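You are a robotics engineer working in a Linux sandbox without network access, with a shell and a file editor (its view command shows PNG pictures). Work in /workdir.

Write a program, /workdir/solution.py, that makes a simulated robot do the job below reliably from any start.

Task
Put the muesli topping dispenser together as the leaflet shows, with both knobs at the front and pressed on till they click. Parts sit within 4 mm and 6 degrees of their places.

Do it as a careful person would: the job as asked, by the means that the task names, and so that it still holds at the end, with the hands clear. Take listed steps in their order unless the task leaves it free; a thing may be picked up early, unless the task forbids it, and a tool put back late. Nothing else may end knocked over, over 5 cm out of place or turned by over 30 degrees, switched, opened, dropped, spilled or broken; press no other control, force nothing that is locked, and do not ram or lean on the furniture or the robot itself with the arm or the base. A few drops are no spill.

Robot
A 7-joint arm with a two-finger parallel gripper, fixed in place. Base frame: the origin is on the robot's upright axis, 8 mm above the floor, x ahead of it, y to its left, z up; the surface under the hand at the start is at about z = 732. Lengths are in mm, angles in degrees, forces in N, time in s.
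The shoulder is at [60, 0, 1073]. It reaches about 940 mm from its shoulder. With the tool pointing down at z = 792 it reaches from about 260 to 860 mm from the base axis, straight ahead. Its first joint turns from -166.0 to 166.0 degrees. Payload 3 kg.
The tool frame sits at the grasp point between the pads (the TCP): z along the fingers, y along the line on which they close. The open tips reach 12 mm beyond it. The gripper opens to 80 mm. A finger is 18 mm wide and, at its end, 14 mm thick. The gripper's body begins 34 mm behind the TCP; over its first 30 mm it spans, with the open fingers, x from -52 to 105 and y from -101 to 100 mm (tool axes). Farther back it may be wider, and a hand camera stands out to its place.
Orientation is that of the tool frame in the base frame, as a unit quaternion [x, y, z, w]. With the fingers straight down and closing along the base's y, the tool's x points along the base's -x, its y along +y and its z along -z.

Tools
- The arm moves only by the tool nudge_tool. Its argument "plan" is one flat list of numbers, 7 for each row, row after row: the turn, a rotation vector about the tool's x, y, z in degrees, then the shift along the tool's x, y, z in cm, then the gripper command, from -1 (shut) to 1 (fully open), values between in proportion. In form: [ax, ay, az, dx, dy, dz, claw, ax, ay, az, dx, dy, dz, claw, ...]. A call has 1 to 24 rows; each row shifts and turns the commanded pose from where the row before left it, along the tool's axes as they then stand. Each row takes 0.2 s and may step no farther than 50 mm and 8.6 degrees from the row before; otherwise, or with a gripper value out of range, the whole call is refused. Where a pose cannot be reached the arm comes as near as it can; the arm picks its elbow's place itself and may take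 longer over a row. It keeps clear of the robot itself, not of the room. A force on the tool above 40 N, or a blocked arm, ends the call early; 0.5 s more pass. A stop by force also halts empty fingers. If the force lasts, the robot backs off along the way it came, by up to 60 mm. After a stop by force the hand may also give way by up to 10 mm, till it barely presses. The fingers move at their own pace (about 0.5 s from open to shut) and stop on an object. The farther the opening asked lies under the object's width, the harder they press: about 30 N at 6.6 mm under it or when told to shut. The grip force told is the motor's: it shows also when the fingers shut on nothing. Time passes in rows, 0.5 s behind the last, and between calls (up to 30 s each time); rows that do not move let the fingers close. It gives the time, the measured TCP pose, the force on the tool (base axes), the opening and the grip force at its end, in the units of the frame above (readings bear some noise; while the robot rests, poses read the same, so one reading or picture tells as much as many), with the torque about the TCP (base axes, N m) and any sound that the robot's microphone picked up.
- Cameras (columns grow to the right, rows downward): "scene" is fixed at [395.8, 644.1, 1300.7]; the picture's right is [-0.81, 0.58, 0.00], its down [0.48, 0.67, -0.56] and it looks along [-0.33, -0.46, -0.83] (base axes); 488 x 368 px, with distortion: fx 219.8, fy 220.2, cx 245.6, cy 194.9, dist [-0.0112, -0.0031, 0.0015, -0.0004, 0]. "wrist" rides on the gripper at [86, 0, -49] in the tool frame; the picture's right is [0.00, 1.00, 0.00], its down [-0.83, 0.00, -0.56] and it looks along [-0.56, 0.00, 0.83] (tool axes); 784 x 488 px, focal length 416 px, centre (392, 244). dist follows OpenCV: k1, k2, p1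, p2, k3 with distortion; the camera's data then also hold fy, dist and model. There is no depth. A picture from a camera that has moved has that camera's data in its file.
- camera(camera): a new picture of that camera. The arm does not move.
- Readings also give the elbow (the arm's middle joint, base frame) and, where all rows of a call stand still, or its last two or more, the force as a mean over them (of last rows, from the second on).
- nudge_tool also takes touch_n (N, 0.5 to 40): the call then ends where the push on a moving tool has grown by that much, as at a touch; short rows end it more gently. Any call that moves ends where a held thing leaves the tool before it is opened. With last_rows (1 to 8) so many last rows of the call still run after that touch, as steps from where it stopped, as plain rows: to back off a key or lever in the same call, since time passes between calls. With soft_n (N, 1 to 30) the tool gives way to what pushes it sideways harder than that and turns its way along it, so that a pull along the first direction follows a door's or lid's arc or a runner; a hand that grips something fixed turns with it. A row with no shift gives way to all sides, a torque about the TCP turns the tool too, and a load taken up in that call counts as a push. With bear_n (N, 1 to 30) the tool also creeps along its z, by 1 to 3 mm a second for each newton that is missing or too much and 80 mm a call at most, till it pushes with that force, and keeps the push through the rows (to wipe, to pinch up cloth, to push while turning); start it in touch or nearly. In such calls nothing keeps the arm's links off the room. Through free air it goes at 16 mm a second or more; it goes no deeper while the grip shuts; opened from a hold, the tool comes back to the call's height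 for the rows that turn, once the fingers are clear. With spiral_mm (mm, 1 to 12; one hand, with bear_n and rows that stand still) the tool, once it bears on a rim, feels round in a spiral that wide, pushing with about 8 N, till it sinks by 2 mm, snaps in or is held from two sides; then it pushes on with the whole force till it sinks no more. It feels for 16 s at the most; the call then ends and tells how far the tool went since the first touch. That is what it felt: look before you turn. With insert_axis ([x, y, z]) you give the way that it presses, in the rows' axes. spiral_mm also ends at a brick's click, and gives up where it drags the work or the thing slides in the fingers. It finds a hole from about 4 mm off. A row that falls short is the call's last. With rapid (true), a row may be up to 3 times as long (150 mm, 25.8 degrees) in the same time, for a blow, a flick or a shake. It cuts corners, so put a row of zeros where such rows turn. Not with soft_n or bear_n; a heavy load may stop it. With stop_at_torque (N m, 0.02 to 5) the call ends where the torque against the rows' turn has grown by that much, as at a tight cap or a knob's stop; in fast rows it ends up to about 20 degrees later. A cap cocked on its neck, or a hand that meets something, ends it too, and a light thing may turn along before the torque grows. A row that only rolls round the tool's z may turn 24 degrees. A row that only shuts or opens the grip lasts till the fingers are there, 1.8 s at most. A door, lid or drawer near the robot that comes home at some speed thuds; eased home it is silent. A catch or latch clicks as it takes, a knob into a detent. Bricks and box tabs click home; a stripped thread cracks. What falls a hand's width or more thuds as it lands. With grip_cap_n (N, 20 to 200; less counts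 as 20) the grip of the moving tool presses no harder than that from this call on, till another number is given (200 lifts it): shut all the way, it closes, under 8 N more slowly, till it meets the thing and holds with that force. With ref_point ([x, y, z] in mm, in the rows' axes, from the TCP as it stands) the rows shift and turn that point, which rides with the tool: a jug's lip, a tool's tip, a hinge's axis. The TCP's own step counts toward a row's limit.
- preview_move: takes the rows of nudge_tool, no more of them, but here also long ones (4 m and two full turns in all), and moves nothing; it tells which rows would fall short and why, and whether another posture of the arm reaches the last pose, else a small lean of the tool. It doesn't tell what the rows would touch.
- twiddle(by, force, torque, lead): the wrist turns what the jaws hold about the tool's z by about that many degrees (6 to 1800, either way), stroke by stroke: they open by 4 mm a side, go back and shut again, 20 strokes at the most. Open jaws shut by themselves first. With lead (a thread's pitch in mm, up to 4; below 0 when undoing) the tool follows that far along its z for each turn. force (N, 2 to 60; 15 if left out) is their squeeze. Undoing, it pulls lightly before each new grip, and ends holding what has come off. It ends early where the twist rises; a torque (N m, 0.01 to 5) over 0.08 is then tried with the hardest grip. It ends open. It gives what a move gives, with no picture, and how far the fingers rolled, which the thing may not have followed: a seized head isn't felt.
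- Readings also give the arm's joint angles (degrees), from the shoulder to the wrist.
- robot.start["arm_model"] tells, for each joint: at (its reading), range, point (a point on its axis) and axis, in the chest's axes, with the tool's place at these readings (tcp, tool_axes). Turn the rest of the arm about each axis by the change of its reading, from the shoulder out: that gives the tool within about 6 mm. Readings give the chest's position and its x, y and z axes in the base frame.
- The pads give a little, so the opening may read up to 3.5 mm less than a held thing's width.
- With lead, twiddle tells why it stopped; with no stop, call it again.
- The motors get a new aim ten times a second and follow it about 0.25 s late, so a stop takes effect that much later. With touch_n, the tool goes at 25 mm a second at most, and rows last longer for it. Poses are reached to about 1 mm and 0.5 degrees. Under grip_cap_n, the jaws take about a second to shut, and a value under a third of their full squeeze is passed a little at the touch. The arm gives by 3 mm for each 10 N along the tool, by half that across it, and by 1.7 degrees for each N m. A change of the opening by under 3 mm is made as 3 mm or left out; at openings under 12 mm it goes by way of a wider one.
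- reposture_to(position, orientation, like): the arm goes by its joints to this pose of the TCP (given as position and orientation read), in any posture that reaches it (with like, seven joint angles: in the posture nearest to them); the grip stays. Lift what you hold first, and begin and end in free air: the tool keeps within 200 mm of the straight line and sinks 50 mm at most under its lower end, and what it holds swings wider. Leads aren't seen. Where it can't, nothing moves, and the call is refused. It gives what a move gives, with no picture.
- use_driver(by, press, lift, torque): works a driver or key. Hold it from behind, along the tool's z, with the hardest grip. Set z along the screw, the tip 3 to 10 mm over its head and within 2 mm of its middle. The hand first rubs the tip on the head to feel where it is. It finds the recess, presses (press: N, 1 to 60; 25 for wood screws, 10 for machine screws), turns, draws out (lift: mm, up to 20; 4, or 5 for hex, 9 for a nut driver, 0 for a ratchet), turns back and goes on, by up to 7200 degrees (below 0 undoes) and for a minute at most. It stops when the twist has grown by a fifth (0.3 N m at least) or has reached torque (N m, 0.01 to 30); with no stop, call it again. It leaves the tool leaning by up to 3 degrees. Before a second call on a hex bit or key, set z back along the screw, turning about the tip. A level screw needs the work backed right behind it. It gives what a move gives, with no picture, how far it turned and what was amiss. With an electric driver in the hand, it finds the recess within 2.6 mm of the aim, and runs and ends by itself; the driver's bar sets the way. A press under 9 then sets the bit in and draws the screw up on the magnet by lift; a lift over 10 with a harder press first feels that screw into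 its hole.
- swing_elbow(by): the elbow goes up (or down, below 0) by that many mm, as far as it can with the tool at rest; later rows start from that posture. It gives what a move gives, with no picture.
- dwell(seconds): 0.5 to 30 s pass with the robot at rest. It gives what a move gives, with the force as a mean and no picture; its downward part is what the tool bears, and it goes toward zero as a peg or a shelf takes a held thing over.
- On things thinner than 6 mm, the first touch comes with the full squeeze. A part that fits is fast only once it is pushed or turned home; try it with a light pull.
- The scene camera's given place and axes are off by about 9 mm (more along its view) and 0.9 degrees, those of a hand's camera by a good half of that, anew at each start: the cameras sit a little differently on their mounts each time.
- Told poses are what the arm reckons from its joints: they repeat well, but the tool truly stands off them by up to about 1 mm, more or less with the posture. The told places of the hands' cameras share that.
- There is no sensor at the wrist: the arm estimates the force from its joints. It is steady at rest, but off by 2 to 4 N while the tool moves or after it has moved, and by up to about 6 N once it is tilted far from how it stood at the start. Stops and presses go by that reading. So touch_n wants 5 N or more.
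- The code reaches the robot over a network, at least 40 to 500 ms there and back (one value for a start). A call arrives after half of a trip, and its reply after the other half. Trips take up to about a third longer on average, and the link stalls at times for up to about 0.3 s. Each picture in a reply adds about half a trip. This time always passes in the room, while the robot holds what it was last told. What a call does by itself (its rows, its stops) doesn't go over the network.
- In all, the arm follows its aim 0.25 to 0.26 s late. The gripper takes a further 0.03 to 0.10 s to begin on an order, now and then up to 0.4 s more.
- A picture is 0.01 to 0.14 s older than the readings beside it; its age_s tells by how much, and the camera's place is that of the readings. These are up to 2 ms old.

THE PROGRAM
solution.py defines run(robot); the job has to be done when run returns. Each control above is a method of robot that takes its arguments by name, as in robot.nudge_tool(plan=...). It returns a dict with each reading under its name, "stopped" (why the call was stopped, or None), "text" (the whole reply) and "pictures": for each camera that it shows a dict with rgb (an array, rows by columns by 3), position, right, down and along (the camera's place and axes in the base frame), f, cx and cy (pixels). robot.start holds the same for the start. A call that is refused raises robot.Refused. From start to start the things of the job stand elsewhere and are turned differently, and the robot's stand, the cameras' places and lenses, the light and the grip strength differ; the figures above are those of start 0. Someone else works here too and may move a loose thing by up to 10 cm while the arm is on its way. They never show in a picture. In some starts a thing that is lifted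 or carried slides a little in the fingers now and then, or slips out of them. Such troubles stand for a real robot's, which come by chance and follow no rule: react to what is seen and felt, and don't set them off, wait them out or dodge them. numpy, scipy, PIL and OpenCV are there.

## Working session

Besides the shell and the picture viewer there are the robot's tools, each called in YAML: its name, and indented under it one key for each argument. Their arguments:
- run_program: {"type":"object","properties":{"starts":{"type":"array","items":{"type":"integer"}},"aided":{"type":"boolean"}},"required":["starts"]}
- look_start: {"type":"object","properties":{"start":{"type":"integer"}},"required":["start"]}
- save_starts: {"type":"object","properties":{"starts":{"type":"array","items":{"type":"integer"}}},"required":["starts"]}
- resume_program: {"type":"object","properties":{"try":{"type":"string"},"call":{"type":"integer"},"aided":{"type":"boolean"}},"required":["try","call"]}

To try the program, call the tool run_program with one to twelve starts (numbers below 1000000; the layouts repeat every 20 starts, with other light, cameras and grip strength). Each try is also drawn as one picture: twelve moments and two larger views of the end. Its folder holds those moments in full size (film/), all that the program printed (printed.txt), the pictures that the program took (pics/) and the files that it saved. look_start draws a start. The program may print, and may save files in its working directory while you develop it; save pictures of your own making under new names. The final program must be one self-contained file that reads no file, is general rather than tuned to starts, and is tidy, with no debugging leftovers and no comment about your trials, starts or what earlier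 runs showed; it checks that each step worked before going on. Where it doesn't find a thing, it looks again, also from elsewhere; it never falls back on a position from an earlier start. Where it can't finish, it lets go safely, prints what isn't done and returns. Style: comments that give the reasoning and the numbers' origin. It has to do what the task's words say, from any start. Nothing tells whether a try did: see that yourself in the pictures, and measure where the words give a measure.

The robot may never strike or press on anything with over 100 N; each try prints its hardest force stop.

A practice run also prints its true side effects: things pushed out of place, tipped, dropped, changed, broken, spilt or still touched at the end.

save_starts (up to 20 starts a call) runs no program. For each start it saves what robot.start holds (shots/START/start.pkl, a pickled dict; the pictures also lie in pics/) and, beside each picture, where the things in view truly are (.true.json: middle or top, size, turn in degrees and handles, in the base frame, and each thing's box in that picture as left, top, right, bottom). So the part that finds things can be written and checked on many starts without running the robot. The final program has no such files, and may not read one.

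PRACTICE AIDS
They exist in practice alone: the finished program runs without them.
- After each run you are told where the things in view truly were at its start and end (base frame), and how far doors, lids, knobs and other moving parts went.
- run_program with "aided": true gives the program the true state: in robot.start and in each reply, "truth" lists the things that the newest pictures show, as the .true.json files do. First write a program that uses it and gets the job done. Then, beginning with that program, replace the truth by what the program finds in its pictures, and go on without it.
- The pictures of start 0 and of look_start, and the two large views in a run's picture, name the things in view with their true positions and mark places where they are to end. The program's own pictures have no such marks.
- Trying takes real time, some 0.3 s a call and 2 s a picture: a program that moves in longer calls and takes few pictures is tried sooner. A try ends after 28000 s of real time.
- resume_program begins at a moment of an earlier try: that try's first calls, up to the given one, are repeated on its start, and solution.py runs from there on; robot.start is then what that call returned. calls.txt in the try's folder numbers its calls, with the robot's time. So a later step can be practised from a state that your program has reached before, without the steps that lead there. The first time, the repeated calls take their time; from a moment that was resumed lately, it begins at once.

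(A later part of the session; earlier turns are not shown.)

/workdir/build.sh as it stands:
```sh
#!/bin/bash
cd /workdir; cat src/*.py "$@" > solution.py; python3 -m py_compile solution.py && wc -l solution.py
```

```bash
cd /workdir && cat src/50_arm.py
```

```text
# ---------------------------------------------------------------- the arm

# Tool axes with the fingers down and the camera looking along +x, and with the fingers along
# +x and the camera on top.
FINGERS_DOWN = np.diag([-1.0, 1.0, -1.0])
FINGERS_LEVEL = np.array([UP, -EY, EX]).T
OUT_OF_REACH = "out of reach"  # a reply's words for a row that fell short
BENT = 36  # the least angle of the elbow joint; the arm is straight at 27 degrees


def is_level(tool):
    return bool(abs(tool.R[2, 2]) < 0.4)


class Kinematics:
    """The arm's geometry from robot.start["arm_model"]; all methods take many postures at once."""

    def __init__(self, start):
        model = start["arm_model"]
        chest = Pose(start["chest position"], np.array(start["chest axes"]).T)
        self.at = np.array(model["at"])
        self.low, self.high = np.array(model["range"]).T
        self.points = chest(model["point"])
        self.axes = unit(np.array(model["axis"]) @ chest.R.T)
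        self.tool = chest @ Pose(model["tcp"], np.array(model["tool_axes"]).T)
        self.shoulder = self.points[0]
        self.wrist = self.tool.inv()(self.points[5])  # in the tool frame
        self.span = np.linalg.norm(self.forward([0, 0, 0, BENT, 0, 0, 0])[2][0, 5] - self.shoulder)

    def forward(self, q):
        """TCP positions, tool axes, and a point and the axis of each joint."""
        q = np.atleast_2d(q)
        R, shift = np.tile(np.eye(3), (len(q), 1, 1)), np.zeros((len(q), 3))
        points, axes = [], []
        for j in range(7):
            points.append(R @ self.points[j] + shift)
            axes.append(R @ self.axes[j])
            R = R @ turn((q[:, j] - self.at[j])[:, None] * self.axes[j])
            shift = points[-1] - R @ self.points[j]
        return R @ self.tool.p + shift, R @ self.tool.R, np.stack(points, 1), np.stack(axes, 1)

    def pose(self, q):
        p, R = self.forward(q)[:2]
        return Pose(p[0], R[0])

    def solve(self, q, p, R=None):
        """Damped least squares from the postures q to position p (and axes R). 300 mm weigh as 1 rad."""
        q = np.atleast_2d(q).astype(float)
        for _ in range(50):
            tcp, tool_axes, points, axes = self.forward(q)
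            error, J = (p - tcp) / 300, np.cross(axes, tcp[:, None] - points) / 300
            if R is not None:
                error = np.hstack([error, np.radians(rotvec_of(R @ tool_axes.transpose(0, 2, 1)))])
                J = np.concatenate([J, axes], 2)
            arrived = np.linalg.norm(error, axis=1) < 0.003
            if arrived.all():
                break
            damped = J.transpose(0, 2, 1) @ J + 0.003 * np.eye(J.shape[2])
            step = (J @ np.linalg.solve(damped, error[..., None]))[..., 0]
            step *= np.minimum(1, 0.3 / (np.abs(step).max(1, keepdims=True) + 1e-9))
            q = np.clip(q + np.degrees(step), self.low + 2, self.high - 2)
        return q, arrived

    def forearm(self, q):
        """Boxes round the forearm, which bulges to one side along joint 6, and round the wrist."""
        points, axes = (x[0] for x in self.forward(q)[2:])
        frames = [Pose(points[5], np.array([np.cross(axes[5], z), axes[5], z]).T) for z in axes[[4, 6]]]
        return box(-55, 55, -55, 130, -300, 52).placed(frames[0]) + box(-132, 48, -56, 56, -82, 51).placed(frames[1])

    def margin(self, q):
        return np.minimum(q - self.low, self.high - q).min(-1)

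    def bearing(self, p):
        return heading(p - self.shoulder)

    def wrist_yaw(self, pose):
        """Turn of a downward tool against the arm's plane, within the last joint's range."""
        flat = pose.R @ FINGERS_DOWN
        yaw = np.degrees(np.arctan2(flat[1, 0] - flat[0, 1], flat[0, 0] + flat[1, 1]))
        middle = -(self.low[6] + self.high[6]) / 2
        return wrap(yaw - self.bearing(pose.p) - middle) + middle

    def within_reach(self, pose):
        """A downward pose, drawn in where the arm would be stretched."""
        out, z = unit((pose.p - self.shoulder) * (1, 1, 0)), pose.R[:, 2]
        wrist = pose.p - self.shoulder + self.wrist[2] * z - np.hypot(*self.wrist[:2]) * unit(out - (out @ z) * z)
        excess = np.hypot(*wrist[:2]) - np.sqrt(max(0, self.span ** 2 - wrist[2] ** 2))
        return pose.moved(-max(0, excess) * out)

    def elbow_up(self, pose):
        """An easy posture with the elbow up that reaches the pose, or None."""
        seed = [self.bearing(pose.p), 25, 0, 110, 0, 45, -self.wrist_yaw(pose)]
        q, arrived = self.solve(seed, pose.p, pose.R)
        q = q[0]
        easy = self.margin(q) > 8 and q[3] > BENT and abs(q[4]) < 75 and q[5] > 4  # else the wrist flips
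        return q if arrived[0] and easy else None

    def elbow_out(self, pose):
        """The posture for a level tool that points away, or None: wrist flipped, elbow out to the right."""
        seeds = np.array([self.bearing(pose.p) - 85, 78, 55, 145, 140, 62, -58])
        q, arrived = self.solve(seeds + np.random.default_rng(0).normal(0, 15, (40, 7)), pose.p, pose.R)
        heights = self.forward(q)[2][:, :, 2] - pose.p[2]
        # Elbow and wrist have to stay above the tool, which itself is clear of the table.
        q = q[arrived & (heights[:, 3] > 80) & (heights[:, 4] > 0) & (q[:, 4] > 0)]
        return q[self.margin(q).argmax()] if len(q) else None


class Arm:
    """Moves in the base frame on top of nudge_tool, whose rows count from the commanded pose."""

    def __init__(self, robot):
        self.robot = robot
        self.kin = Kinematics(robot.start)
        self.claw = 1.0
        self.sounds = []
        self.read(robot.start)
        self.aim = self.pose

    def read(self, reply):
        self.pose = Pose(reply["position"], Rotation.from_quat(reply["orientation"]).as_matrix())
        self.joints = np.array(reply["joint angles"])
        self.force = np.array(reply["wrist_force"])
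        self.width = reply["width"]
        if reply.get("heard"):
            self.sounds.append(str(reply["heard"]))
        return reply["stopped"] or (OUT_OF_REACH if OUT_OF_REACH in reply["text"] else None)

    def clicked(self):
        return any(word in sound for sound in self.sounds for word in ("snap", "click"))

    def move(self, *waypoints, step=40.0, swing=8.0, rest=0, bound=None, **options):
        """Straight lines through the waypoints, `step` mm and `swing` degrees a row at most.

        `bound` may bend them, pose by pose. Returns why the robot stopped early, or None.
        """
        path = [self.aim]
        for start, goal in zip((self.aim, *waypoints), waypoints):
            rotation = rotvec_of(start.R.T @ goal.R)
            n = max(1, int(np.ceil(max(start.gap(goal) / step, np.linalg.norm(rotation) / swing))))
            for part in np.arange(1, n + 1) / n:
                pose = Pose(start.p + (goal.p - start.p) * part, start.R @ turn(rotation * part))
                path.append(bound(pose) if bound else pose)
        path += path[-1:] * rest
        for first in range(0, len(path) - 1, 24):
            piece = path[first:first + 25]
            plan = []
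            for a, b in zip(piece, piece[1:]):
                row = a.inv() @ b
                plan += [*rotvec_of(row.R), *row.p / 10, self.claw]
            stopped = self.read(self.robot.nudge_tool(plan=[float(x) for x in plan], **options))
            self.aim = piece[-1]
            if stopped:
                self.aim = self.nearest_on(piece) if "row's line" in stopped else self.pose
                return stopped
        return None

    def nearest_on(self, path):
        """After a stop by touch the commanded pose lies on the path, as far along as the tool got."""
        places = []
        for a, b in zip(path, path[1:]):
            way = b.p - a.p
            part = np.clip((self.pose.p - a.p) @ way / (way @ way + 1e-9), 0, 1)
            places.append(Pose(a.p + way * part, a.R @ turn(rotvec_of(a.R.T @ b.R) * part)))
        return min(places, key=self.pose.gap)

    def wait(self, seconds=0.5):
        self.read(self.robot.dwell(seconds=seconds))

    def settle(self, goal, **speed):
        """Go to a pose in free air and come to rest on it, taking out any drift of the commanded pose."""
        for _ in range(3):
            stopped = self.move(goal, rest=3, **speed)
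            if stopped and self.pose.gap(goal) > 4:
                raise Setback(stopped)
            if self.pose.gap(goal) < 1.5 and np.linalg.norm(rotvec_of(goal.R.T @ self.pose.R)) < 0.7:
                return
            self.wait()
            self.aim = self.pose
        if self.pose.gap(goal) > 4:
            raise Setback("the arm falls short of its goal")

    def grip(self, width):
        self.claw = float(np.clip(width / 40 - 1, -1, 1))
        self.move(self.aim)

    def close_on(self, width):
        """Shuts the fingers, at 3 mm a row where they meet the part, so that they don't strike it.

        Steps end at 12 mm, under which each would go by way of a wider opening.
        """
        self.claw = -1.0
        openings = [*np.arange(width + 6, max(width - 6, 12), -3.01), 0]
        plan = [float(x) for opening in openings for x in (0, 0, 0, 0, 0, 0, opening / 40 - 1)]
        if self.read(self.robot.nudge_tool(plan=plan)):
            self.aim = self.pose
            self.move(self.aim)

    def reposture(self, goal, posture):
        """Change posture in short legs that keep the TCP near the straight line to the goal."""
        for leg_degrees in (30, 16):
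            start, origin = self.joints, self.pose.p
            n = int(np.ceil(np.abs(posture - start).max() / leg_degrees))
            try:
                for part in np.arange(1, n) / max(n, 1):
                    q = self.kin.solve(start + (posture - start) * part, origin + (goal.p - origin) * part)[0][0]
                    self.leg(self.kin.pose(q), q)
                return self.leg(goal, posture)
            except self.robot.Refused:
                continue
        raise Setback("no way into the next posture")

    def leg(self, pose, posture):
        orientation = Rotation.from_matrix(pose.R).as_quat().tolist()
        stopped = self.read(self.robot.reposture_to(position=pose.p.tolist(), orientation=orientation,
                                                    like=posture.tolist()))
        self.aim = self.pose if stopped else pose
        if stopped:
            raise Setback(stopped)

    def raise_elbow(self):
        """With the tool level the forearm's bulge hangs down to the table; tilted by 40 degrees it is 20 mm clear."""
        tilt = angle_between(self.kin.forward(self.joints)[3][0, 5], -UP)
        if is_level(self.pose) and tilt < 36:
            self.read(self.robot.swing_elbow(by=7 * (40 - tilt)))  # 7 mm at the elbow make a degree

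    def arc(self, goal, height, step=39):
        """Waypoints of a downward tool: up to `height`, round the shoulder, and down to the goal."""
        ends = []
        for pose in (self.aim, goal):
            bearing, yaw = self.kin.bearing(pose.p), self.kin.wrist_yaw(pose)
            lean = rotvec_of((turn((bearing + yaw) * UP) @ FINGERS_DOWN).T @ pose.R)
            radius = apart(pose.p, self.kin.shoulder)
            ends.append(np.array([bearing, yaw, radius, max(height, pose.p[2]), *lean]))
        change = np.abs(ends[1] - ends[0])
        length = np.linalg.norm([np.radians(change[0]) * max(ends[0][2], ends[1][2]), *change[2:4]])
        swing = np.linalg.norm([(ends[1] - ends[0])[:2].sum(), *change[4:]])
        waypoints = []
        for bearing, yaw, radius, z, *lean in np.linspace(*ends, 2 + int(max(length / step, swing / 7.8))):
            p = self.kin.shoulder + turn(bearing * UP) @ EX * radius
            waypoints.append(Pose((*p[:2], z), turn((bearing + yaw) * UP) @ FINGERS_DOWN @ turn(lean)))
        return waypoints + [goal]


def viewpoint(eye, target):
    """The tool pose that puts the hand camera at `eye`, looking at `target`."""
    look = np.asarray(target, float) - eye
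    lean = angle_between(TOLD_MOUNT.R[:, 2], UP) - angle_between(look, -UP)
    R = turn(heading(look) * UP) @ FINGERS_DOWN @ turn(lean * EY)
    return Pose(eye - R @ TOLD_MOUNT.p, R)
```

```bash
cd /workdir && cat src/55_grasp.py
```

```text
# ---------------------------------------------------------------- grasps

ROCK = 7  # degrees that a knob is turned to and fro while it is pressed on
# Where a part can be taken, best first: its width there, the turns of the closing line about the
# part's axis (None: along that axis), and places of the TCP as (sideways, height). The tips reach
# 12 mm past the TCP, which limits the depth on shaft, knob and button.
HOLDS = {"chute": [(56, (90, 270), [(0, 66), (0, 71), (14, 66), (-14, 66), (18, 34), (-18, 34), (0, 28)]),
                   (56, (0, 180), [(18, 67), (-18, 67), (18, 34), (-18, 34)]),  # beside the slots
                   (41.5, (0, 90, 180, 270), [(0, 11)])],  # the spout, above its taper
         "wheel": [(8, range(0, 360, 15), [(0, 76), (4, 73), (-4, 73)]),
                   (34.4, range(30, 360, 60), [(3, 44), (-3, 44), (3, 20), (-3, 20)]),  # opposite paddles
                   (19.6, range(30, 360, 60), [(18, 44), (-18, 44), (18, 20), (-18, 20)])],  # neighbouring ones
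         "knob": [(30, range(0, 360, 15), [(0, 17), (6, 14), (-6, 14), (0, 4), (0, -2)]),
                  (22, [None], [(0, 11), (7, 11), (-7, 11)])],
         "hopper": [(56, range(0, 360, 90), [(0, 102), *itertools.product((18, -18), (104, 60, 22)), (0, 20)])],
         "lid": [(18, range(0, 360, 15), [(0, 26), (0, 30)]),
                 (56, range(0, 360, 90), [(0, 6), (0, 14), (18, 8), (-18, 8)])]}
# How far from upright a part may be let go and still come to stand, and its tilt when it lies.
TIPPING = {"chute": 10, "wheel": 0, "knob": 40, "hopper": 13, "lid": 75}
LYING = {"chute": 90, "wheel": 90, "knob": 90, "hopper": 90, "lid": 142}
SKEWS = (0 * UP, 20 * UP, -20 * UP, 15 * EX, -15 * EX)


class Grasp:
    """A way to take a part, with the part's width there and a cost that ranks it.

    `grip` is the tool's pose in the part's frame once the fingers are shut. Where room is short
    they come down at `pose`, askew to that, and closing turns the part straight.
    """

    def __init__(self, grip, skew, width, cost):
        self.grip, self.pose, self.width = grip, grip @ Pose(R=turn(skew)), width
        self.cost = cost + 12 * skew.any()
        self.opening = min(80.0, width + 14 + 8 * skew.any())


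def grasps_of(part, firm):
    """All grasps from above that lean by 50 degrees at most, at any pitch about the closing line.

    They may be some mm shallow, to keep the fingertips off the ground; only firm ones serve to fit the part.
    """
    variants = list(itertools.product(SKEWS[:1], (0, 3)) if firm else itertools.product(SKEWS, (0, 3, 7)))
    for row, (width, yaws, places) in enumerate(HOLDS[part.kind]):
        for yaw, pitch in itertools.product(yaws, range(-180, 180, 10)):
            sides = turn(90 * EX if yaw is None else yaw * UP)
            R = sides @ FINGERS_DOWN @ turn(pitch * EY)
            _, closing, along = (part.pose.R @ R)[2]
            up = way_out(part.pose @ Pose(R=R)) @ part.pose.R
            for (rank, (x, z)), (skew, rise) in itertools.product(enumerate(places), variants * int(along < -0.63)):
                grip = Pose((x * sides[:, 0] + z * UP) * part.scale + rise * up, R)
                cost = (12 if yaw is None else abs(pitch) / 15) + rank / 3 + row + 5 * abs(closing) + rise
                cannot_right = abs(pitch) > LYING[part.kind] - 38
                yield Grasp(grip, skew, width * part.scale, cost + 3 * cannot_right)


def righting(held):
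    """The turn about the closing line that would stand a held part upright under a downward tool."""
    return wrap(180 - np.degrees(np.arctan2(held.pose.R[0, 2], held.pose.R[2, 2])))


def way_out(tool):
    """Upwards, as far as that is along the pads' faces."""
    closing = tool.R[:, 1]
    return unit(UP - closing * closing[2])


class Planner:
    """Chooses grasps and places that the arm reaches and at which the hand touches nothing else."""

    def __init__(self, kin, scene):
        self.kin, self.scene = kin, scene
        self.mishaps = []  # tool poses at which something has gone wrong
        self.reserved = Boxes()  # room that is being cleared for the hand
        self.bumps = Boxes()  # where fingertips have come down on something that the scene doesn't hold

    @property
    def slack(self):
        """A part never sits in the hand quite as planned, so the margins are narrower once it is held."""
        return 2.0 if self.scene.held else 0.0

    def bother(self, tool):
        """A cost for a twisted wrist, and for trying again what has failed."""
        failures = sum(apart(tool.p, p.p) < 25 and tool.angle_to(p) < 15 for p in self.mishaps)
        return abs(self.kin.wrist_yaw(tool)) / 70 + 1.5 * failures

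    def note_bump(self, tool, opening):
        """It isn't felt which of the two fingers has touched, so the room under both counts as taken."""
        for side in (-1, 1):
            self.bumps += box(-9, 9, side * opening / 2, side * (opening / 2 + 14), 12, 22).placed(tool)

    def obstacles(self, but=None):
        """What the fingers, and what the hand, must not touch. Fingertips may go as low as the part lies."""
        scene = self.scene
        floor = min(2, but.solid.span(UP)[0] - scene.table) if but else 2
        return scene.hulls(but) + scene.ground(floor) + self.bumps, scene.hulls() + scene.ground(11) + scene.leaflet()

    def free(self, tool, opening, obstacles=None):
        """Whether fingers and hand are clear at this pose and on their way there."""
        checks = list(zip((fingers(opening), HAND), obstacles or self.obstacles(), (1.5, 3)))
        return all(boxes.placed(tool.moved(height * way_out(tool))).clearance(others) > margin - self.slack
                   for height in (0, 30, 70) for boxes, others, margin in checks)

    def reachable(self, tool, but=None):
        if is_level(tool):  # only facing the stand, with the camera on top
            in_the_way = sum((t.hull for t in self.scene.loose if t is not but), Boxes())
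            askew = tool.angle_to(self.level((0, 0, 0))) > 22 or abs(tool.R[2, 1]) > 0.16
            wrist_low = tool.R[2, 2] > 0.06
            if askew or wrist_low or in_the_way.clearance(self.forecourt(40)) < -self.slack:
                return False
            posture = self.kin.elbow_out(tool)
            return posture is not None and self.kin.margin(posture) > 5 - self.slack
        if tool.R[2, 2] > -0.55:
            return False
        low, high = (self.kin.elbow_up(tool.moved(z * UP)) for z in (0, 80))
        # A wide margin, since the arm picks its elbow's place itself.
        return (low is not None and high is not None
                and self.kin.forearm(low).clearance(self.scene.hulls()) > 20 - 2 * self.slack)

    def level(self, place):
        """A tool at that place of the stand's frame, pointing at its front with the camera on top."""
        return self.scene.stand.pose @ Pose(place, turn(90 * UP) @ FINGERS_LEVEL)

    def off_body(self, tool):
        """The pose, moved forward where need be: under 382 mm from the shoulder, a level wrist meets the robot."""
        lack = 388 - apart(tool.p, self.kin.shoulder)
        return tool.moved(lack * self.scene.stand.pose.R[:, 1]) if is_level(tool) and lack > 0 else tool

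    def level_way(self, start, goal, opening):
        """Waypoints of a level tool: straight where that passes everything by 10 mm, else 30 mm over it all."""
        scene = self.scene
        body = (HAND + fingers(opening) + (scene.held.hull if scene.held else Boxes())).placed(Pose(R=goal.R))
        line = (self.off_body(Pose(p, goal.R)).p for p in np.linspace(start.p, goal.p, 25))
        if all(body.placed(Pose(p)).clearance(scene.hulls()) > 10 for p in line):
            return [goal]
        height = scene.hulls().span(UP)[1] + 30 - body.span(UP)[0]
        return [pose.moved(max(0, height - pose.p[2]) * UP) for pose in (start, goal)] + [goal]

    def forecourt(self, above):
        """The room in front of the stand that the level hand and wrist take up."""
        return box(-165, 205, -400, -50, above, 300).placed(self.scene.stand.pose)

    def perch(self):
        """A downward pose over the right tray, high enough for the hand to turn any way. Postures change here."""
        place = self.scene.stand.pose((250, -85, 220))
        near = sum((t.hull for t in self.scene.loose if apart(t.middle, place) < 250), self.scene.ground(0))
        return Pose((*place[:2], max(place[2], near.span(UP)[1] + 130)), self.scene.stand.pose.rolled(90).R @ FINGERS_DOWN)

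    def gate(self):
        """The level pose at the perch, and its posture."""
        pose = Pose(self.perch().p, self.level((0, 0, 0)).R)
        posture = self.kin.elbow_out(pose)
        if posture is None:
            raise Setback("the stand's front is out of reach")
        return pose, posture

    def tool_at(self, seat, held, opening, but=None):
        """The best tool pose that brings a held part into a seat, turned any way that looks the same, or None."""
        if held.kind == "wheel":  # a sag of 6 degrees still passes between the walls, and the slots right it
            held = held.at(Pose(R=turn(np.clip(righting(held), -6, 6) * (abs(righting(held)) < 30) * EY)) @ held.pose)
        if held.kind == "knob":  # its tilt is known to 3 degrees, and the shaft rights that much
            held = held.at(Pose(held.pose.p, turn(np.clip(righting(held), -3, 3) * EY) @ held.pose.R))
        period = 15 if held.kind in ("wheel", "knob") else held.shape.period  # these two turn freely
        tools = [seat.rolled(a) @ held.pose.inv() for a in range(0, 360, period)]
        tools = [tool for tool in tools if not (is_level(tool) and held.kind in ("hopper", "lid"))]  # too high for that
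        obstacles = self.obstacles(but)
        for tool in sorted(tools, key=self.bother):
            rocked = [(tool @ held.pose).rolled(a) @ held.pose.inv() for a in (-ROCK, ROCK) if held.kind == "knob"]
            if all(self.free(pose, opening, obstacles) for pose in (tool, *rocked)) and self.reachable(tool, but):
                return tool
        return None

    def grasp(self, part, seat=None):
        """The best grasp of a loose part; with a seat, one that also serves to fit it there."""
        obstacles = self.obstacles(but=part)
        grasps = grasps_of(part, firm=seat is not None)
        for grasp in sorted(grasps, key=lambda g: g.cost + self.bother(part.pose @ g.pose)):
            tool, held = part.pose @ grasp.pose, part.at(grasp.grip.inv())
            if self.free(tool, grasp.opening, obstacles) and self.reachable(tool):
                if seat is None or self.tool_at(seat, held, grasp.opening, part):
                    return grasp
        return None

    def blockers(self, parts, seat):
        """Loose things without which, singly or in twos, one of the parts could be taken."""
        for count, part in itertools.product((1, 2), parts):
            others = [t for t in self.scene.loose if t is not part and t.kind != "rest"]
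            near = [t for t in others if min(t.pose.gap(part.pose), t.pose.gap(self.scene.stand.pose) - 60) < 170]
            for removed in itertools.combinations(near, count):
                scene = copy.copy(self.scene)
                scene.loose = [t for t in scene.loose if t not in removed]
                grasp = Planner(self.kin, scene).grasp(part, seat)
                if grasp:
                    tool = part.pose @ grasp.pose
                    arm = (HAND + fingers(grasp.opening)).placed(tool) + self.kin.forearm(self.kin.elbow_up(tool))
                    self.reserved = sum((t.hull for t in removed), arm)
                    yield from removed

    def spare_places(self, held):
        """Up to ten bare places, best those on a tray where no tall thing stands near a low one.

        Parts are also kept from the table's front edge, 210 mm before the stand, the more so if they may topple.
        """
        scene, ranked, places = self.scene, [], []
        taken = scene.hulls() + self.forecourt(0) + self.reserved
        topples = held.kind == "wheel" or abs(righting(held)) > 35
        for place in scene.bare:
            if post(1, 0, 125).placed(Pose(place)).clearance(taken) > 45:
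                crowding = sum(max(0, 60 + (t.shape.height + held.shape.height) / 2 - apart(t.middle, place))
                               for t in scene.things())
                off_tray = max(0, apart(scene.trays, place).min() - 130)
                stretch = max(0, apart(place, self.kin.shoulder) - 600)
                brink = max(0, -70 - scene.stand.pose.inv()(place)[1])
                ranked.append((crowding + off_tray + stretch / 4 + (1 + topples) * brink, *place))
        for _, *place in sorted(ranked):
            if all(apart(other, place) > 30 for other in places):
                places.append(np.array(place))
        return places[:10]

    def parking(self, held, opening):
        """A tool pose that sets the held part down out of the way, or None.

        A wheel goes into the rest. Other parts are stood upright where the hand can lean that far,
        else they are laid down, turned so that the next grasp can right them.
        """
        scene = self.scene
        for rest in (t for t in scene.loose if t.kind == "rest" and held.kind == "wheel"):
            for side in (LEFT, RIGHT):
                hole = Pose(rest.point(side * REST_HOLE_X, 0, REST_HOLE_FLOOR))
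                tool, hull = self.tool_at(hole, held, opening), held.at(hole).hull
                if tool and hull.clearance(scene.hulls(but=rest)) > 2 and hull.clearance(self.reserved) > 20:
                    return tool
        upright, tipping, lying = righting(held), TIPPING[held.kind], LYING[held.kind]

        def fall(lean):
            """Whether the part would come to lie, and how far it would turn when it is let go."""
            tilt = abs(wrap(upright - lean))
            return (False, tilt) if tilt < tipping else (True, abs(tilt - lying))

        leans = {np.clip(wrap(upright + tilt), -most, most)
                 for tilt in (0, lying, -lying) for most in (55, 45, 35, 28, 20)}
        for choosy, lean, place, yaw in itertools.product((True, False), sorted(leans, key=fall),
                                                          self.spare_places(held), (0, -45, 45, -90, 90, -135, 135)):
            R = turn((self.kin.bearing(place) + yaw) * UP) @ FINGERS_DOWN @ turn(lean * EY)
            touching = -held.at(Pose(R=R) @ held.pose).hull.span(UP)[0]
            height = max(touching, 15 - HAND.span(R[2])[0], 4 - fingers(opening).span(R[2])[0])
            tool = Pose(place + height * UP - (R @ held.middle) * (1, 1, 0), R)
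            if height - touching < 15 and self.free(tool, opening) and self.reachable(tool):
                if not (choosy and fall(lean)[0]) or self.can_right(held.at(tool @ held.pose)):
                    return tool
        return None

    def can_right(self, part):
        """Whether the hand can come to a lying part's top while it leans that way by 45 degrees, camera up."""
        R = turn(heading(part.pose.R[:, 2]) * UP) @ FINGERS_DOWN @ turn(45 * EY)
        tool = Pose((*part.point(0, 0, part.shape.height - 10)[:2], self.scene.table + 30), R)
        return part.kind == "wheel" or self.free(tool, 70) and self.reachable(tool)  # a wheel is fitted lying
```

```bash
cd /workdir && cat src/60_job.py
```

```text
# ---------------------------------------------------------------- the job

TOUCH = 9  # N; the force reading is off by up to 6 N
NUDGES = 1.5 * np.array([(0, 0), (1, 0), (-1, 0), (0, 1), (0, -1)])  # mm aside, try by try, if a part lands on a rim
# How far a part travels from its first possible contact until it is home.
ENTRY = {"chute": SPOUT, "wheel": 72 - AXLE_HEIGHT + 17.5, "knob": KNOB_BORE, "hopper": COLLAR, "lid": PLUG}
# Forces on a knob in N, (along the shaft, down). The loose stand slides at 12 N or more, and
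# bearing down adds about half of that force to its hold. The sum stays under the arm's 40 N.
PRESSES = ((9, 3), (12, 7), (15, 11), (18, 16), (20, 20), (23, 24), (25, 25), (28, 22), (31, 17))


class Job:
    def __init__(self, robot):
        self.robot, self.arm = robot, Arm(robot)
        self.mount = TOLD_MOUNT
        self.scene = self.planner = None
        self.grasp = None  # of the held part
        self.sag = UP  # the way its weight pulled as it was lifted, in the tool frame
        self.chances = 0  # how many more tries at fitting it this grip is worth
        self.detours = 0  # parts set aside since the last one was fitted
        self.stand_lost = True

    # ------------------------------------------------------------ looking

    def picture(self):
        self.arm.wait()  # at rest, so that the tool's pose as read holds for the picture
        return self.robot.camera(camera="wrist")["pictures"]["wrist"]

    def look(self):
        """A new view, in which the held part is measured and the loose ones are checked."""
        view = View(self.picture(), self.arm.pose, self.mount, fingers(self.arm.width))
        if self.scene:
            if self.scene.held:
                self.measure_held(view)
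            self.scene.check_loose(view)
        return view

    def feel_held(self):
        """Raises if the fingers have closed on air, 3.5 mm being the pads' give."""
        held = self.scene and self.scene.held
        if held and self.arm.width < self.grasp.width - 4.5:
            self.scene.held = None
            self.scene.doubts.append(self.arm.pose(held.middle))
            raise Setback(f"the {held.kind} has slipped out")

    def measure_held(self, view):
        self.feel_held()
        downs = [self.sag] + [-UP @ view.tool.R] * is_level(view.tool)
        part = fit_in_hand(self.scene.held, view, self.scene.solids(), downs)
        self.scene.held.pose = view.tool.inv() @ part.pose
        view.blockers += part.solid.placed(Pose(), grow=1.5)

    def look_from(self, eye, target):
        """A view from there or, where the arm can't go, from nearer to the robot."""
        towards_robot = self.arm.kin.shoulder + 450 * unit((eye - self.arm.kin.shoulder) * (1, 1, 0)) - eye
        for share in (0, 0.25, 0.5, 0.75, 1):
            goal = viewpoint(eye + share * towards_robot, target + share * towards_robot * (0.5, 0.5, 0))
            clear = not self.scene or self.planner.free(goal.moved(-self.hang() * UP), 80)
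            posture = self.arm.kin.elbow_up(goal)
            if clear and posture is not None:
                self.travel(goal)
                if np.abs(self.arm.joints - posture).max() > 50:  # the arm has let its elbow wander
                    self.arm.reposture(goal, posture)
                if self.arm.claw < 0.8 and not self.scene.held:
                    self.arm.grip(80)  # out of the picture's middle
                return self.look()
        raise Setback("a viewpoint is out of reach")

    def calibrate_on_pads(self, pictures):
        """The camera sits up to a centimetre off its told place; the open fingers in its view tell by how much."""
        views, nothing = [View(p, Pose(), TOLD_MOUNT, Boxes()) for p in pictures], Boxes()
        tries = [fit(Thing("pads", Pose(p), 1), views, nothing, (3, 3, 3))[0]
                 for p in itertools.product((-7, 0, 7), repeat=3)]
        pads = max(tries, key=lambda t: np.prod(support(t, views, nothing)))
        pads = fit(pads, views, nothing, (0.5, 0.5, 0.5), (0.5, 0.5, 0.5))[0]
        self.mount = TOLD_MOUNT.moved(-pads.pose.p)

    def find_stand(self):
        """Sweeps the table until a picture shows the stand and a closer look bears that out."""
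        arm = self.arm
        for bearing in (30, 55, 5, 80, -20, -50, 110, -80):
            p = arm.kin.shoulder + 420 * turn(bearing * UP) @ EX
            self.travel(Pose((*p[:2], TOLD_TABLE + 340), turn(bearing * UP) @ FINGERS_DOWN))
            if not self.scene:
                self.calibrate_on_pads([self.robot.start["pictures"]["wrist"], self.picture()])
            view = self.look()
            stand = likeliest_stand(view, p + 180 * turn(bearing * UP) @ EX)
            if stand and support(stand, [view], self.load_on(stand))[0] > 0.62 and self.measure_stand(stand, view):
                return
        raise Setback("the stand is not to be seen")

    def load_on(self, stand):
        """What would hide a stand there, if the fitted parts have come along with it."""
        if not self.scene:
            return Boxes()
        load = sum((part.solid for part in self.scene.seated.values()), Boxes())
        return load.placed(stand.pose @ self.scene.stand.pose.inv())

    def measure_stand(self, stand, far_view):
        """Three views from different sides give the stand's place, the kit's scale and the camera's tilt."""
        views = []
        for eye in ((-130, -110, 270), (0, -160, 270), (130, -110, 270)):
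            eye = np.multiply(eye, 1.5 if self.scene else 1)  # later on there may be towers to clear
            views.append(self.look_from(stand.pose(eye), stand.middle))
            stand = fit(stand, views, self.load_on(stand), (4, 4, 8), (0, 0, 1), 0.02)[0]
        views.append(far_view)
        stand, error = fit(stand, views, self.load_on(stand), (1, 1, 1), (0, 0, 0.3), 0.005, (0.1, 0.5))
        for view in views:
            view.camera = view.tool @ error @ self.mount
        if support(stand, views, self.load_on(stand))[0] < 0.68:
            return False
        if self.scene:
            self.scene.anchor = stand.pose
            self.scene.move_stand(stand.pose)
        else:
            self.mount, self.scene = error @ self.mount, Scene(stand)
            self.planner = Planner(self.arm.kin, self.scene)
            for side in (RIGHT, LEFT):  # the trays flank the stand
                self.survey_tray(stand.pose((300 * side, 0, 0)))
        self.stand_lost = False
        return True

    def survey(self, centre, fallen=True):
        """Looks at a place from three sides and brings the scene up to date there."""
        scene = self.scene
        centre = np.array([*centre[:2], scene.table + 30])
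        frame = Pose(centre).rolled(self.arm.kin.bearing(centre))
        frame @= Pose(max(0, 400 + frame.inv()(self.arm.kin.shoulder)[0]) * EX)  # not too near the robot
        height = max(320, scene.hulls().span(UP)[1] - centre[2] + self.hang() + 90)
        views = [self.look_from(frame((x, y, height)), frame.p) for x, y in ((-180, -110), (-180, 110), (-100, 0))]
        if apart(scene.stand.middle, centre) < 200:
            if any(kind == "hopper" for kind, _ in scene.seated):  # their tops are out of those pictures
                views += self.front_views()
            self.stand_lost = not scene.check_seats(views, final=True)
        for thing in list(scene.loose):
            if apart(thing.middle, centre) < 150 and scene.follow(thing, views) < STILL_THERE:
                scene.lose(thing)
        scene.search(views, centre, fallen)
        scene.doubts = [p for p in scene.doubts if apart(p, centre) > 100 and any(map(scene.missing, KIT))]
        return views

    def front_views(self):
        stand = self.scene.stand
        return [self.look_from(stand.pose((x, -250, 370)), stand.point(0, 0, 130)) for x in (70, -70)]

    def survey_tray(self, guess):
        scene = self.scene
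        views = self.survey(guess, fallen=False)
        scene.note_bare_places(views, guess)
        for view in views:
            view.blockers += scene.hulls().placed(Pose(), grow=4)
            scene.backdrop.append(view)
        near = [t.middle for t in scene.loose if np.linalg.norm(t.middle - guess) < 200]
        scene.trays.append(np.mean([guess, *near], axis=0))

    def hunt(self, kind):
        """Surveys the whole table, patch by patch, until a part of that kind turns up."""
        scene, lacking = self.scene, self.scene.missing(kind)
        for y, x in itertools.product((-70, 170), (0, 280, -280, 520, -520)):
            self.survey(scene.stand.pose((x, y, 0)))
            if scene.missing(kind) < lacking:
                return True
        return False

    def check_seats(self, views, older=(), final=False):
        """Raises unless everything is still as the scene has it."""
        self.stand_lost = not self.scene.check_seats(views, older, final)
        if self.stand_lost or self.scene.doubts:
            raise Setback("something is not where it was")

    # ------------------------------------------------------------ moving

    def hang(self):
        """How far the held part or the leaning hand may reach below the TCP."""
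        held = self.scene and self.scene.held
        return max(40, held.hull.span(UP)[1] + 5) if held else 40

    def travel(self, goal):
        """To a pose in free air, over all things on the way, changing posture where the goal needs it."""
        arm = self.arm
        if is_level(arm.aim) != is_level(goal):
            gate, posture = self.planner.gate()
            perch = self.planner.perch()
            self.travel(perch if is_level(goal) else gate)
            if is_level(goal):
                arm.reposture(gate, posture)
            else:
                arm.reposture(perch, arm.kin.elbow_up(perch))
        if is_level(goal):
            if goal.p[2] < arm.aim.p[2] + 20:
                arm.raise_elbow()
            stopped = arm.move(*self.planner.level_way(arm.aim, goal, arm.width), step=25, bound=self.planner.off_body)
        else:
            step = 25 if self.scene and self.scene.held else 39  # a part that slips out shall not be flung
            stopped = arm.move(*arm.arc(goal, self.safe_height(goal), step), step=step + 1, bound=arm.kin.within_reach)
        if stopped:
            raise Setback(stopped)
        arm.settle(arm.aim)

    def safe_height(self, goal):
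        """30 mm over all that stands within 190 mm of the way: 130 for the hand and 60 for the thing."""
        if not self.scene:
            return min(goal.p[2], self.arm.aim.p[2])
        way = [pose.p for pose in self.arm.arc(goal, 0)]
        near = [t for t in self.scene.things() if apart(way, t.middle).min() < 190]
        return max([self.scene.table + 90] + [t.hull.span(UP)[1] for t in near]) + self.hang() + 30

    def feel_to(self, goal, overshoot=0.0):
        """A guarded straight move whose last 3 mm are slow. Returns by how much it fell short."""
        arm = self.arm
        way = unit(goal.p - arm.aim.p)
        slow = [goal.moved(d * way) for d in np.arange(-3, overshoot + 0.5)]
        arm.move(*slow, step=5, rest=3, touch_n=TOUCH)
        self.feel_held()
        return float((goal.p - arm.pose.p) @ way)

    def let_go(self):
        """Opens just enough, and withdraws. Returns the part where it was left."""
        arm, part = self.arm, self.scene.held
        part.pose, self.scene.held = arm.pose @ part.pose, None
        arm.move(arm.pose)  # takes the load off, or the arm would spring on as the fingers open
        arm.grip(self.grasp.opening)
        way = -self.scene.stand.pose.R[:, 1] if is_level(arm.aim) else UP
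        arm.move(arm.aim.moved(10 * way), self.planner.off_body(arm.aim.moved(65 * way)), step=12, rest=3)
        return part

    # ------------------------------------------------------------ handling

    def pick(self, part, grasp):
        arm, scene = self.arm, self.scene
        goal = part.pose @ grasp.pose
        way = way_out(goal)
        clear = part.hull.span(UP)[1] + 6 - fingers(grasp.opening).placed(goal).span(UP)[0]
        self.travel(goal.moved((clear + 55) * way))
        arm.grip(grasp.opening)
        views = []
        for near in (False, True):  # the second look comes as late as can be: someone may move the part
            if near:
                arm.settle((part.pose @ grasp.pose).moved(clear * way), step=15)
            views.append(self.look())
            if part in scene.loose and scene.follow(part, views[-1:], views[:-1]) < STILL_THERE:
                scene.lose(part)
                scene.refuted.append(part)
            if scene.doubts:
                raise Setback("something has been moved")
        short = self.feel_to(part.pose @ grasp.pose)
        if short > 5:
            self.planner.note_bump(arm.pose, grasp.opening)
        if short < 10:  # a fingertip may be on a tray's rim; the tips, 12 mm past the TCP, still reach the part
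            if short > 2:
                arm.move(arm.pose.moved(0.5 * way), rest=2)
            arm.close_on(grasp.width)
            if -4 < arm.width - grasp.width < 7:
                # A shallow or slanting grip only serves to set the part down where there is more room.
                self.chances = 0 if short > 5 or arm.width - grasp.width > 2.5 else 4
                return self.lift(part, grasp)
            if arm.width < 3:
                scene.refuted.append(part)
            arm.grip(grasp.opening)
        arm.move(arm.aim.moved(clear * way), step=15)
        scene.lose(part)
        raise Setback(f"the fingers have missed the {part.kind}")

    def lift(self, part, grasp):
        arm = self.arm
        # Closing has centred the part and turned its sides flat to the pads.
        p = grasp.grip.inv().p + (arm.pose.inv() @ part.pose @ grasp.pose).p * (1, 0, 1)
        self.scene.forget(part)
        self.scene.held, self.grasp = part.at(Pose(p, grasp.grip.R.T)), grasp
        self.sag = -way_out(arm.pose) @ arm.pose.R
        stopped = arm.move(arm.aim.moved(30 * way_out(arm.aim)), step=8)
        if stopped:
            raise Setback(stopped)

    def set_down(self):
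        """Puts the held part aside, to be found again as it has come to rest."""
        scene = self.scene
        self.look()
        goal = self.planner.parking(scene.held, self.grasp.opening)
        if goal is None:
            scene.doubts.append(self.arm.pose.p)
            raise Setback("no room to set a part down")
        foot = goal(scene.held.pose.p)
        self.travel(goal.moved(30 * UP))
        # A wheel's stub has 1 mm of play in the rest, and may need several tries to find its hole.
        for offset in NUDGES:
            self.look()
            if scene.doubts:
                raise Setback("something has been moved")
            goal = goal.moved((*(foot - goal(scene.held.pose.p))[:2] + offset, 0))
            self.arm.settle(goal.moved(16 * UP), step=8)
            if self.feel_to(goal) < 7:
                break
        self.detours += 1
        scene.doubts.append(self.let_go().middle)

    def aim_at(self, step):
        tool = self.planner.tool_at(self.scene.seat(step), self.scene.held, self.grasp.opening)
        if tool is None:
            raise Setback(f"the {step[0]} can't be fitted as it is held")
        return tool

    def install(self, step):
        """Brings the held part to its seat, measures both there, and fits it."""
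        arm, scene = self.arm, self.scene
        kind, bay = step
        self.chances -= 1
        right, back, _ = scene.stand.pose.R.T
        way, entry = -back if kind == "knob" else UP, ENTRY[kind] * scene.stand.scale
        goal = self.aim_at(step)
        # From right over the seat the part hides it, so the first look is from one side.
        side = np.sign((arm.aim.p - goal.p) @ right)
        aside = -bay * BAY_X * right - 30 * back if is_level(goal) else 35 * side * right + 25 * UP
        self.travel(goal.moved((entry + 18) * way + aside))
        views = [self.look()]
        self.check_seats(views)
        for offset in NUDGES @ np.array([np.cross(way, right), right]):
            arm.settle(self.planner.off_body(self.aim_at(step).moved((entry + 14) * way)), step=15)
            arm.raise_elbow()
            self.check_seats([self.look()], views)
            goal = self.aim_at(step).moved(offset)
            arm.settle(goal.moved((entry + 5) * way), step=8)
            if self.press_knob(goal, step) if kind == "knob" else self.feel_to(goal, overshoot=1) < 2.5:
                break
            arm.move(goal.moved((entry + 5) * way), step=8)
            views = []
        else:
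            self.chances -= 1
            scene.doubts.append(goal.p)
            raise Setback(f"the {kind} doesn't go in")
        scene.seated[step] = self.let_go()
        scene.suspected.clear()
        self.detours = 0
        self.check_seats([self.look()])

    def press_knob(self, goal, step):
        """Slides the knob on and presses until it clicks, rocking it so that friction in the bore takes no share."""
        arm, scene = self.arm, self.scene
        back, scale = scene.stand.pose.R[:, 1], scene.stand.scale
        # The push first takes the wheel through its end play, up to the chute's back wall.
        home = goal.moved(2.4 * scale * back)
        idle, arm.sounds = arm.force, []
        if self.feel_to(home) > 7:
            return False
        axis, give, angle = (goal @ scene.held.pose).p, arm.aim.p - goal.p, ROCK

        def rocked(degrees):
            return Pose(axis + give, turn(degrees * back)) @ Pose(-axis) @ goal

        for push, down in np.repeat(PRESSES, 2, axis=0):
            if arm.clicked() or (arm.pose.p - home.p) @ back > 12:
                break
            lack = push * back - down * UP + (arm.force - idle)
            # The arm gives by 0.3 mm a newton along the tool and by half that across it.
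            for way in (back, UP):
                give = give + 0.15 * (1 + (goal.R[:, 2] @ way) ** 2) * np.clip(lack @ way, -5.5, 5.5) * way
            angle = -angle
            if arm.move(rocked(angle), swing=3, rest=2):
                break
        give = arm.pose.p - goal.p
        arm.move(rocked(angle), rocked(0), step=3, swing=3, rest=3)
        self.feel_held()
        if not arm.clicked():
            return False
        scene.clicked.add(step[1])
        # A light pull, which also frees the paddles from the wall.
        arm.move(goal.moved(((arm.pose.p - goal.p) @ back - 2.4 * scale) * back), step=1, rest=3)
        return True

    # ------------------------------------------------------------ the whole

    def fetch(self, step):
        """Picks up a part for this step, or one that has to be set down anew before that can be done."""
        scene, planner, seat = self.scene, self.planner, self.scene.seat(step)
        planner.reserved = Boxes()
        # The lowest first, since a wheel that stands free on its stub is easily knocked over; then the nearest.
        parts = sorted((t for t in scene.loose if t.kind == step[0]),
                       key=lambda t: t.pose.p[2] + 0.02 * np.linalg.norm(t.middle - self.arm.kin.shoulder))
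        for part in parts:
            grasp = planner.grasp(part, seat)
            if grasp:
                return self.pick(part, grasp)
        for part in itertools.chain(planner.blockers(parts, seat), parts, planner.blockers(parts, None)):
            grasp = planner.grasp(part)
            if grasp:
                self.pick(part, grasp)
                return self.set_down()
        planner.bumps = Boxes()
        scene.lose(parts[0])
        self.detours += 3
        raise Setback(f"there is no way to take the {step[0]}")

    def open_steps(self):
        return [step for step in STEPS if not self.scene or step not in self.scene.seated]

    def advance(self):
        """Does the one thing that is due. False when there is nothing more to do."""
        scene, steps = self.scene, self.open_steps()
        if self.stand_lost:
            self.find_stand()
        elif scene.doubts:
            self.survey(scene.doubts[0])
        elif not steps:
            self.check_seats(self.front_views(), final=True)  # this also takes the hand clear
            return False
        elif scene.held:
            due = scene.held.kind == steps[0][0] and self.chances > 0
            if due and self.planner.tool_at(scene.seat(steps[0]), scene.held, self.grasp.opening):
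                self.install(steps[0])
            else:
                self.set_down()
        elif not (scene.missing(steps[0][0]) and self.hunt(steps[0][0])):
            if not any(t.kind == steps[0][0] for t in scene.loose):
                return False
            self.fetch(steps[0])
        return True

    def work(self):
        setbacks = 0
        for _ in range(120):  # a run without mishaps takes 22 turns
            try:
                self.feel_held()
                if setbacks > 25 or self.detours > 9 or not self.advance():
                    break
            except (Setback, self.robot.Refused) as reason:
                print(f"Looking again: {reason}.")
                setbacks += 1
                self.arm.wait(1.0)
                if self.planner:
                    self.planner.mishaps.append(self.arm.pose)

    def withdraw(self):
        """Sets down what the hand still holds, and lifts the hand clear of everything."""
        for _ in range(3):
            try:
                self.scene.doubts.clear()
                if self.scene.held:
                    self.set_down()
                return self.travel(self.planner.perch().moved(60 * UP))
            except (Setback, self.robot.Refused) as reason:
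                print(f"While withdrawing: {reason}.")


def run(robot):
    job = Job(robot)
    job.work()
    if job.scene and job.open_steps():
        job.withdraw()
    left = [f"the {'left' if bay == LEFT else 'right'} {kind}" for kind, bay in job.open_steps()]
    print(f"Not fitted: {', '.join(left)}." if left else "The dispenser is assembled and both knobs have clicked.")
```

```bash
cd /workdir && ./build.sh dev/debug.py && free -m && df -h /workdir | tail -1
```

```text
1981 solution.py
               total        used        free      shared  buff/cache   available
Mem:            3984         333        3394          13         488        3651
Swap:              0           0           0
/dev/vda        252G  5.5G   76G   7% /
```

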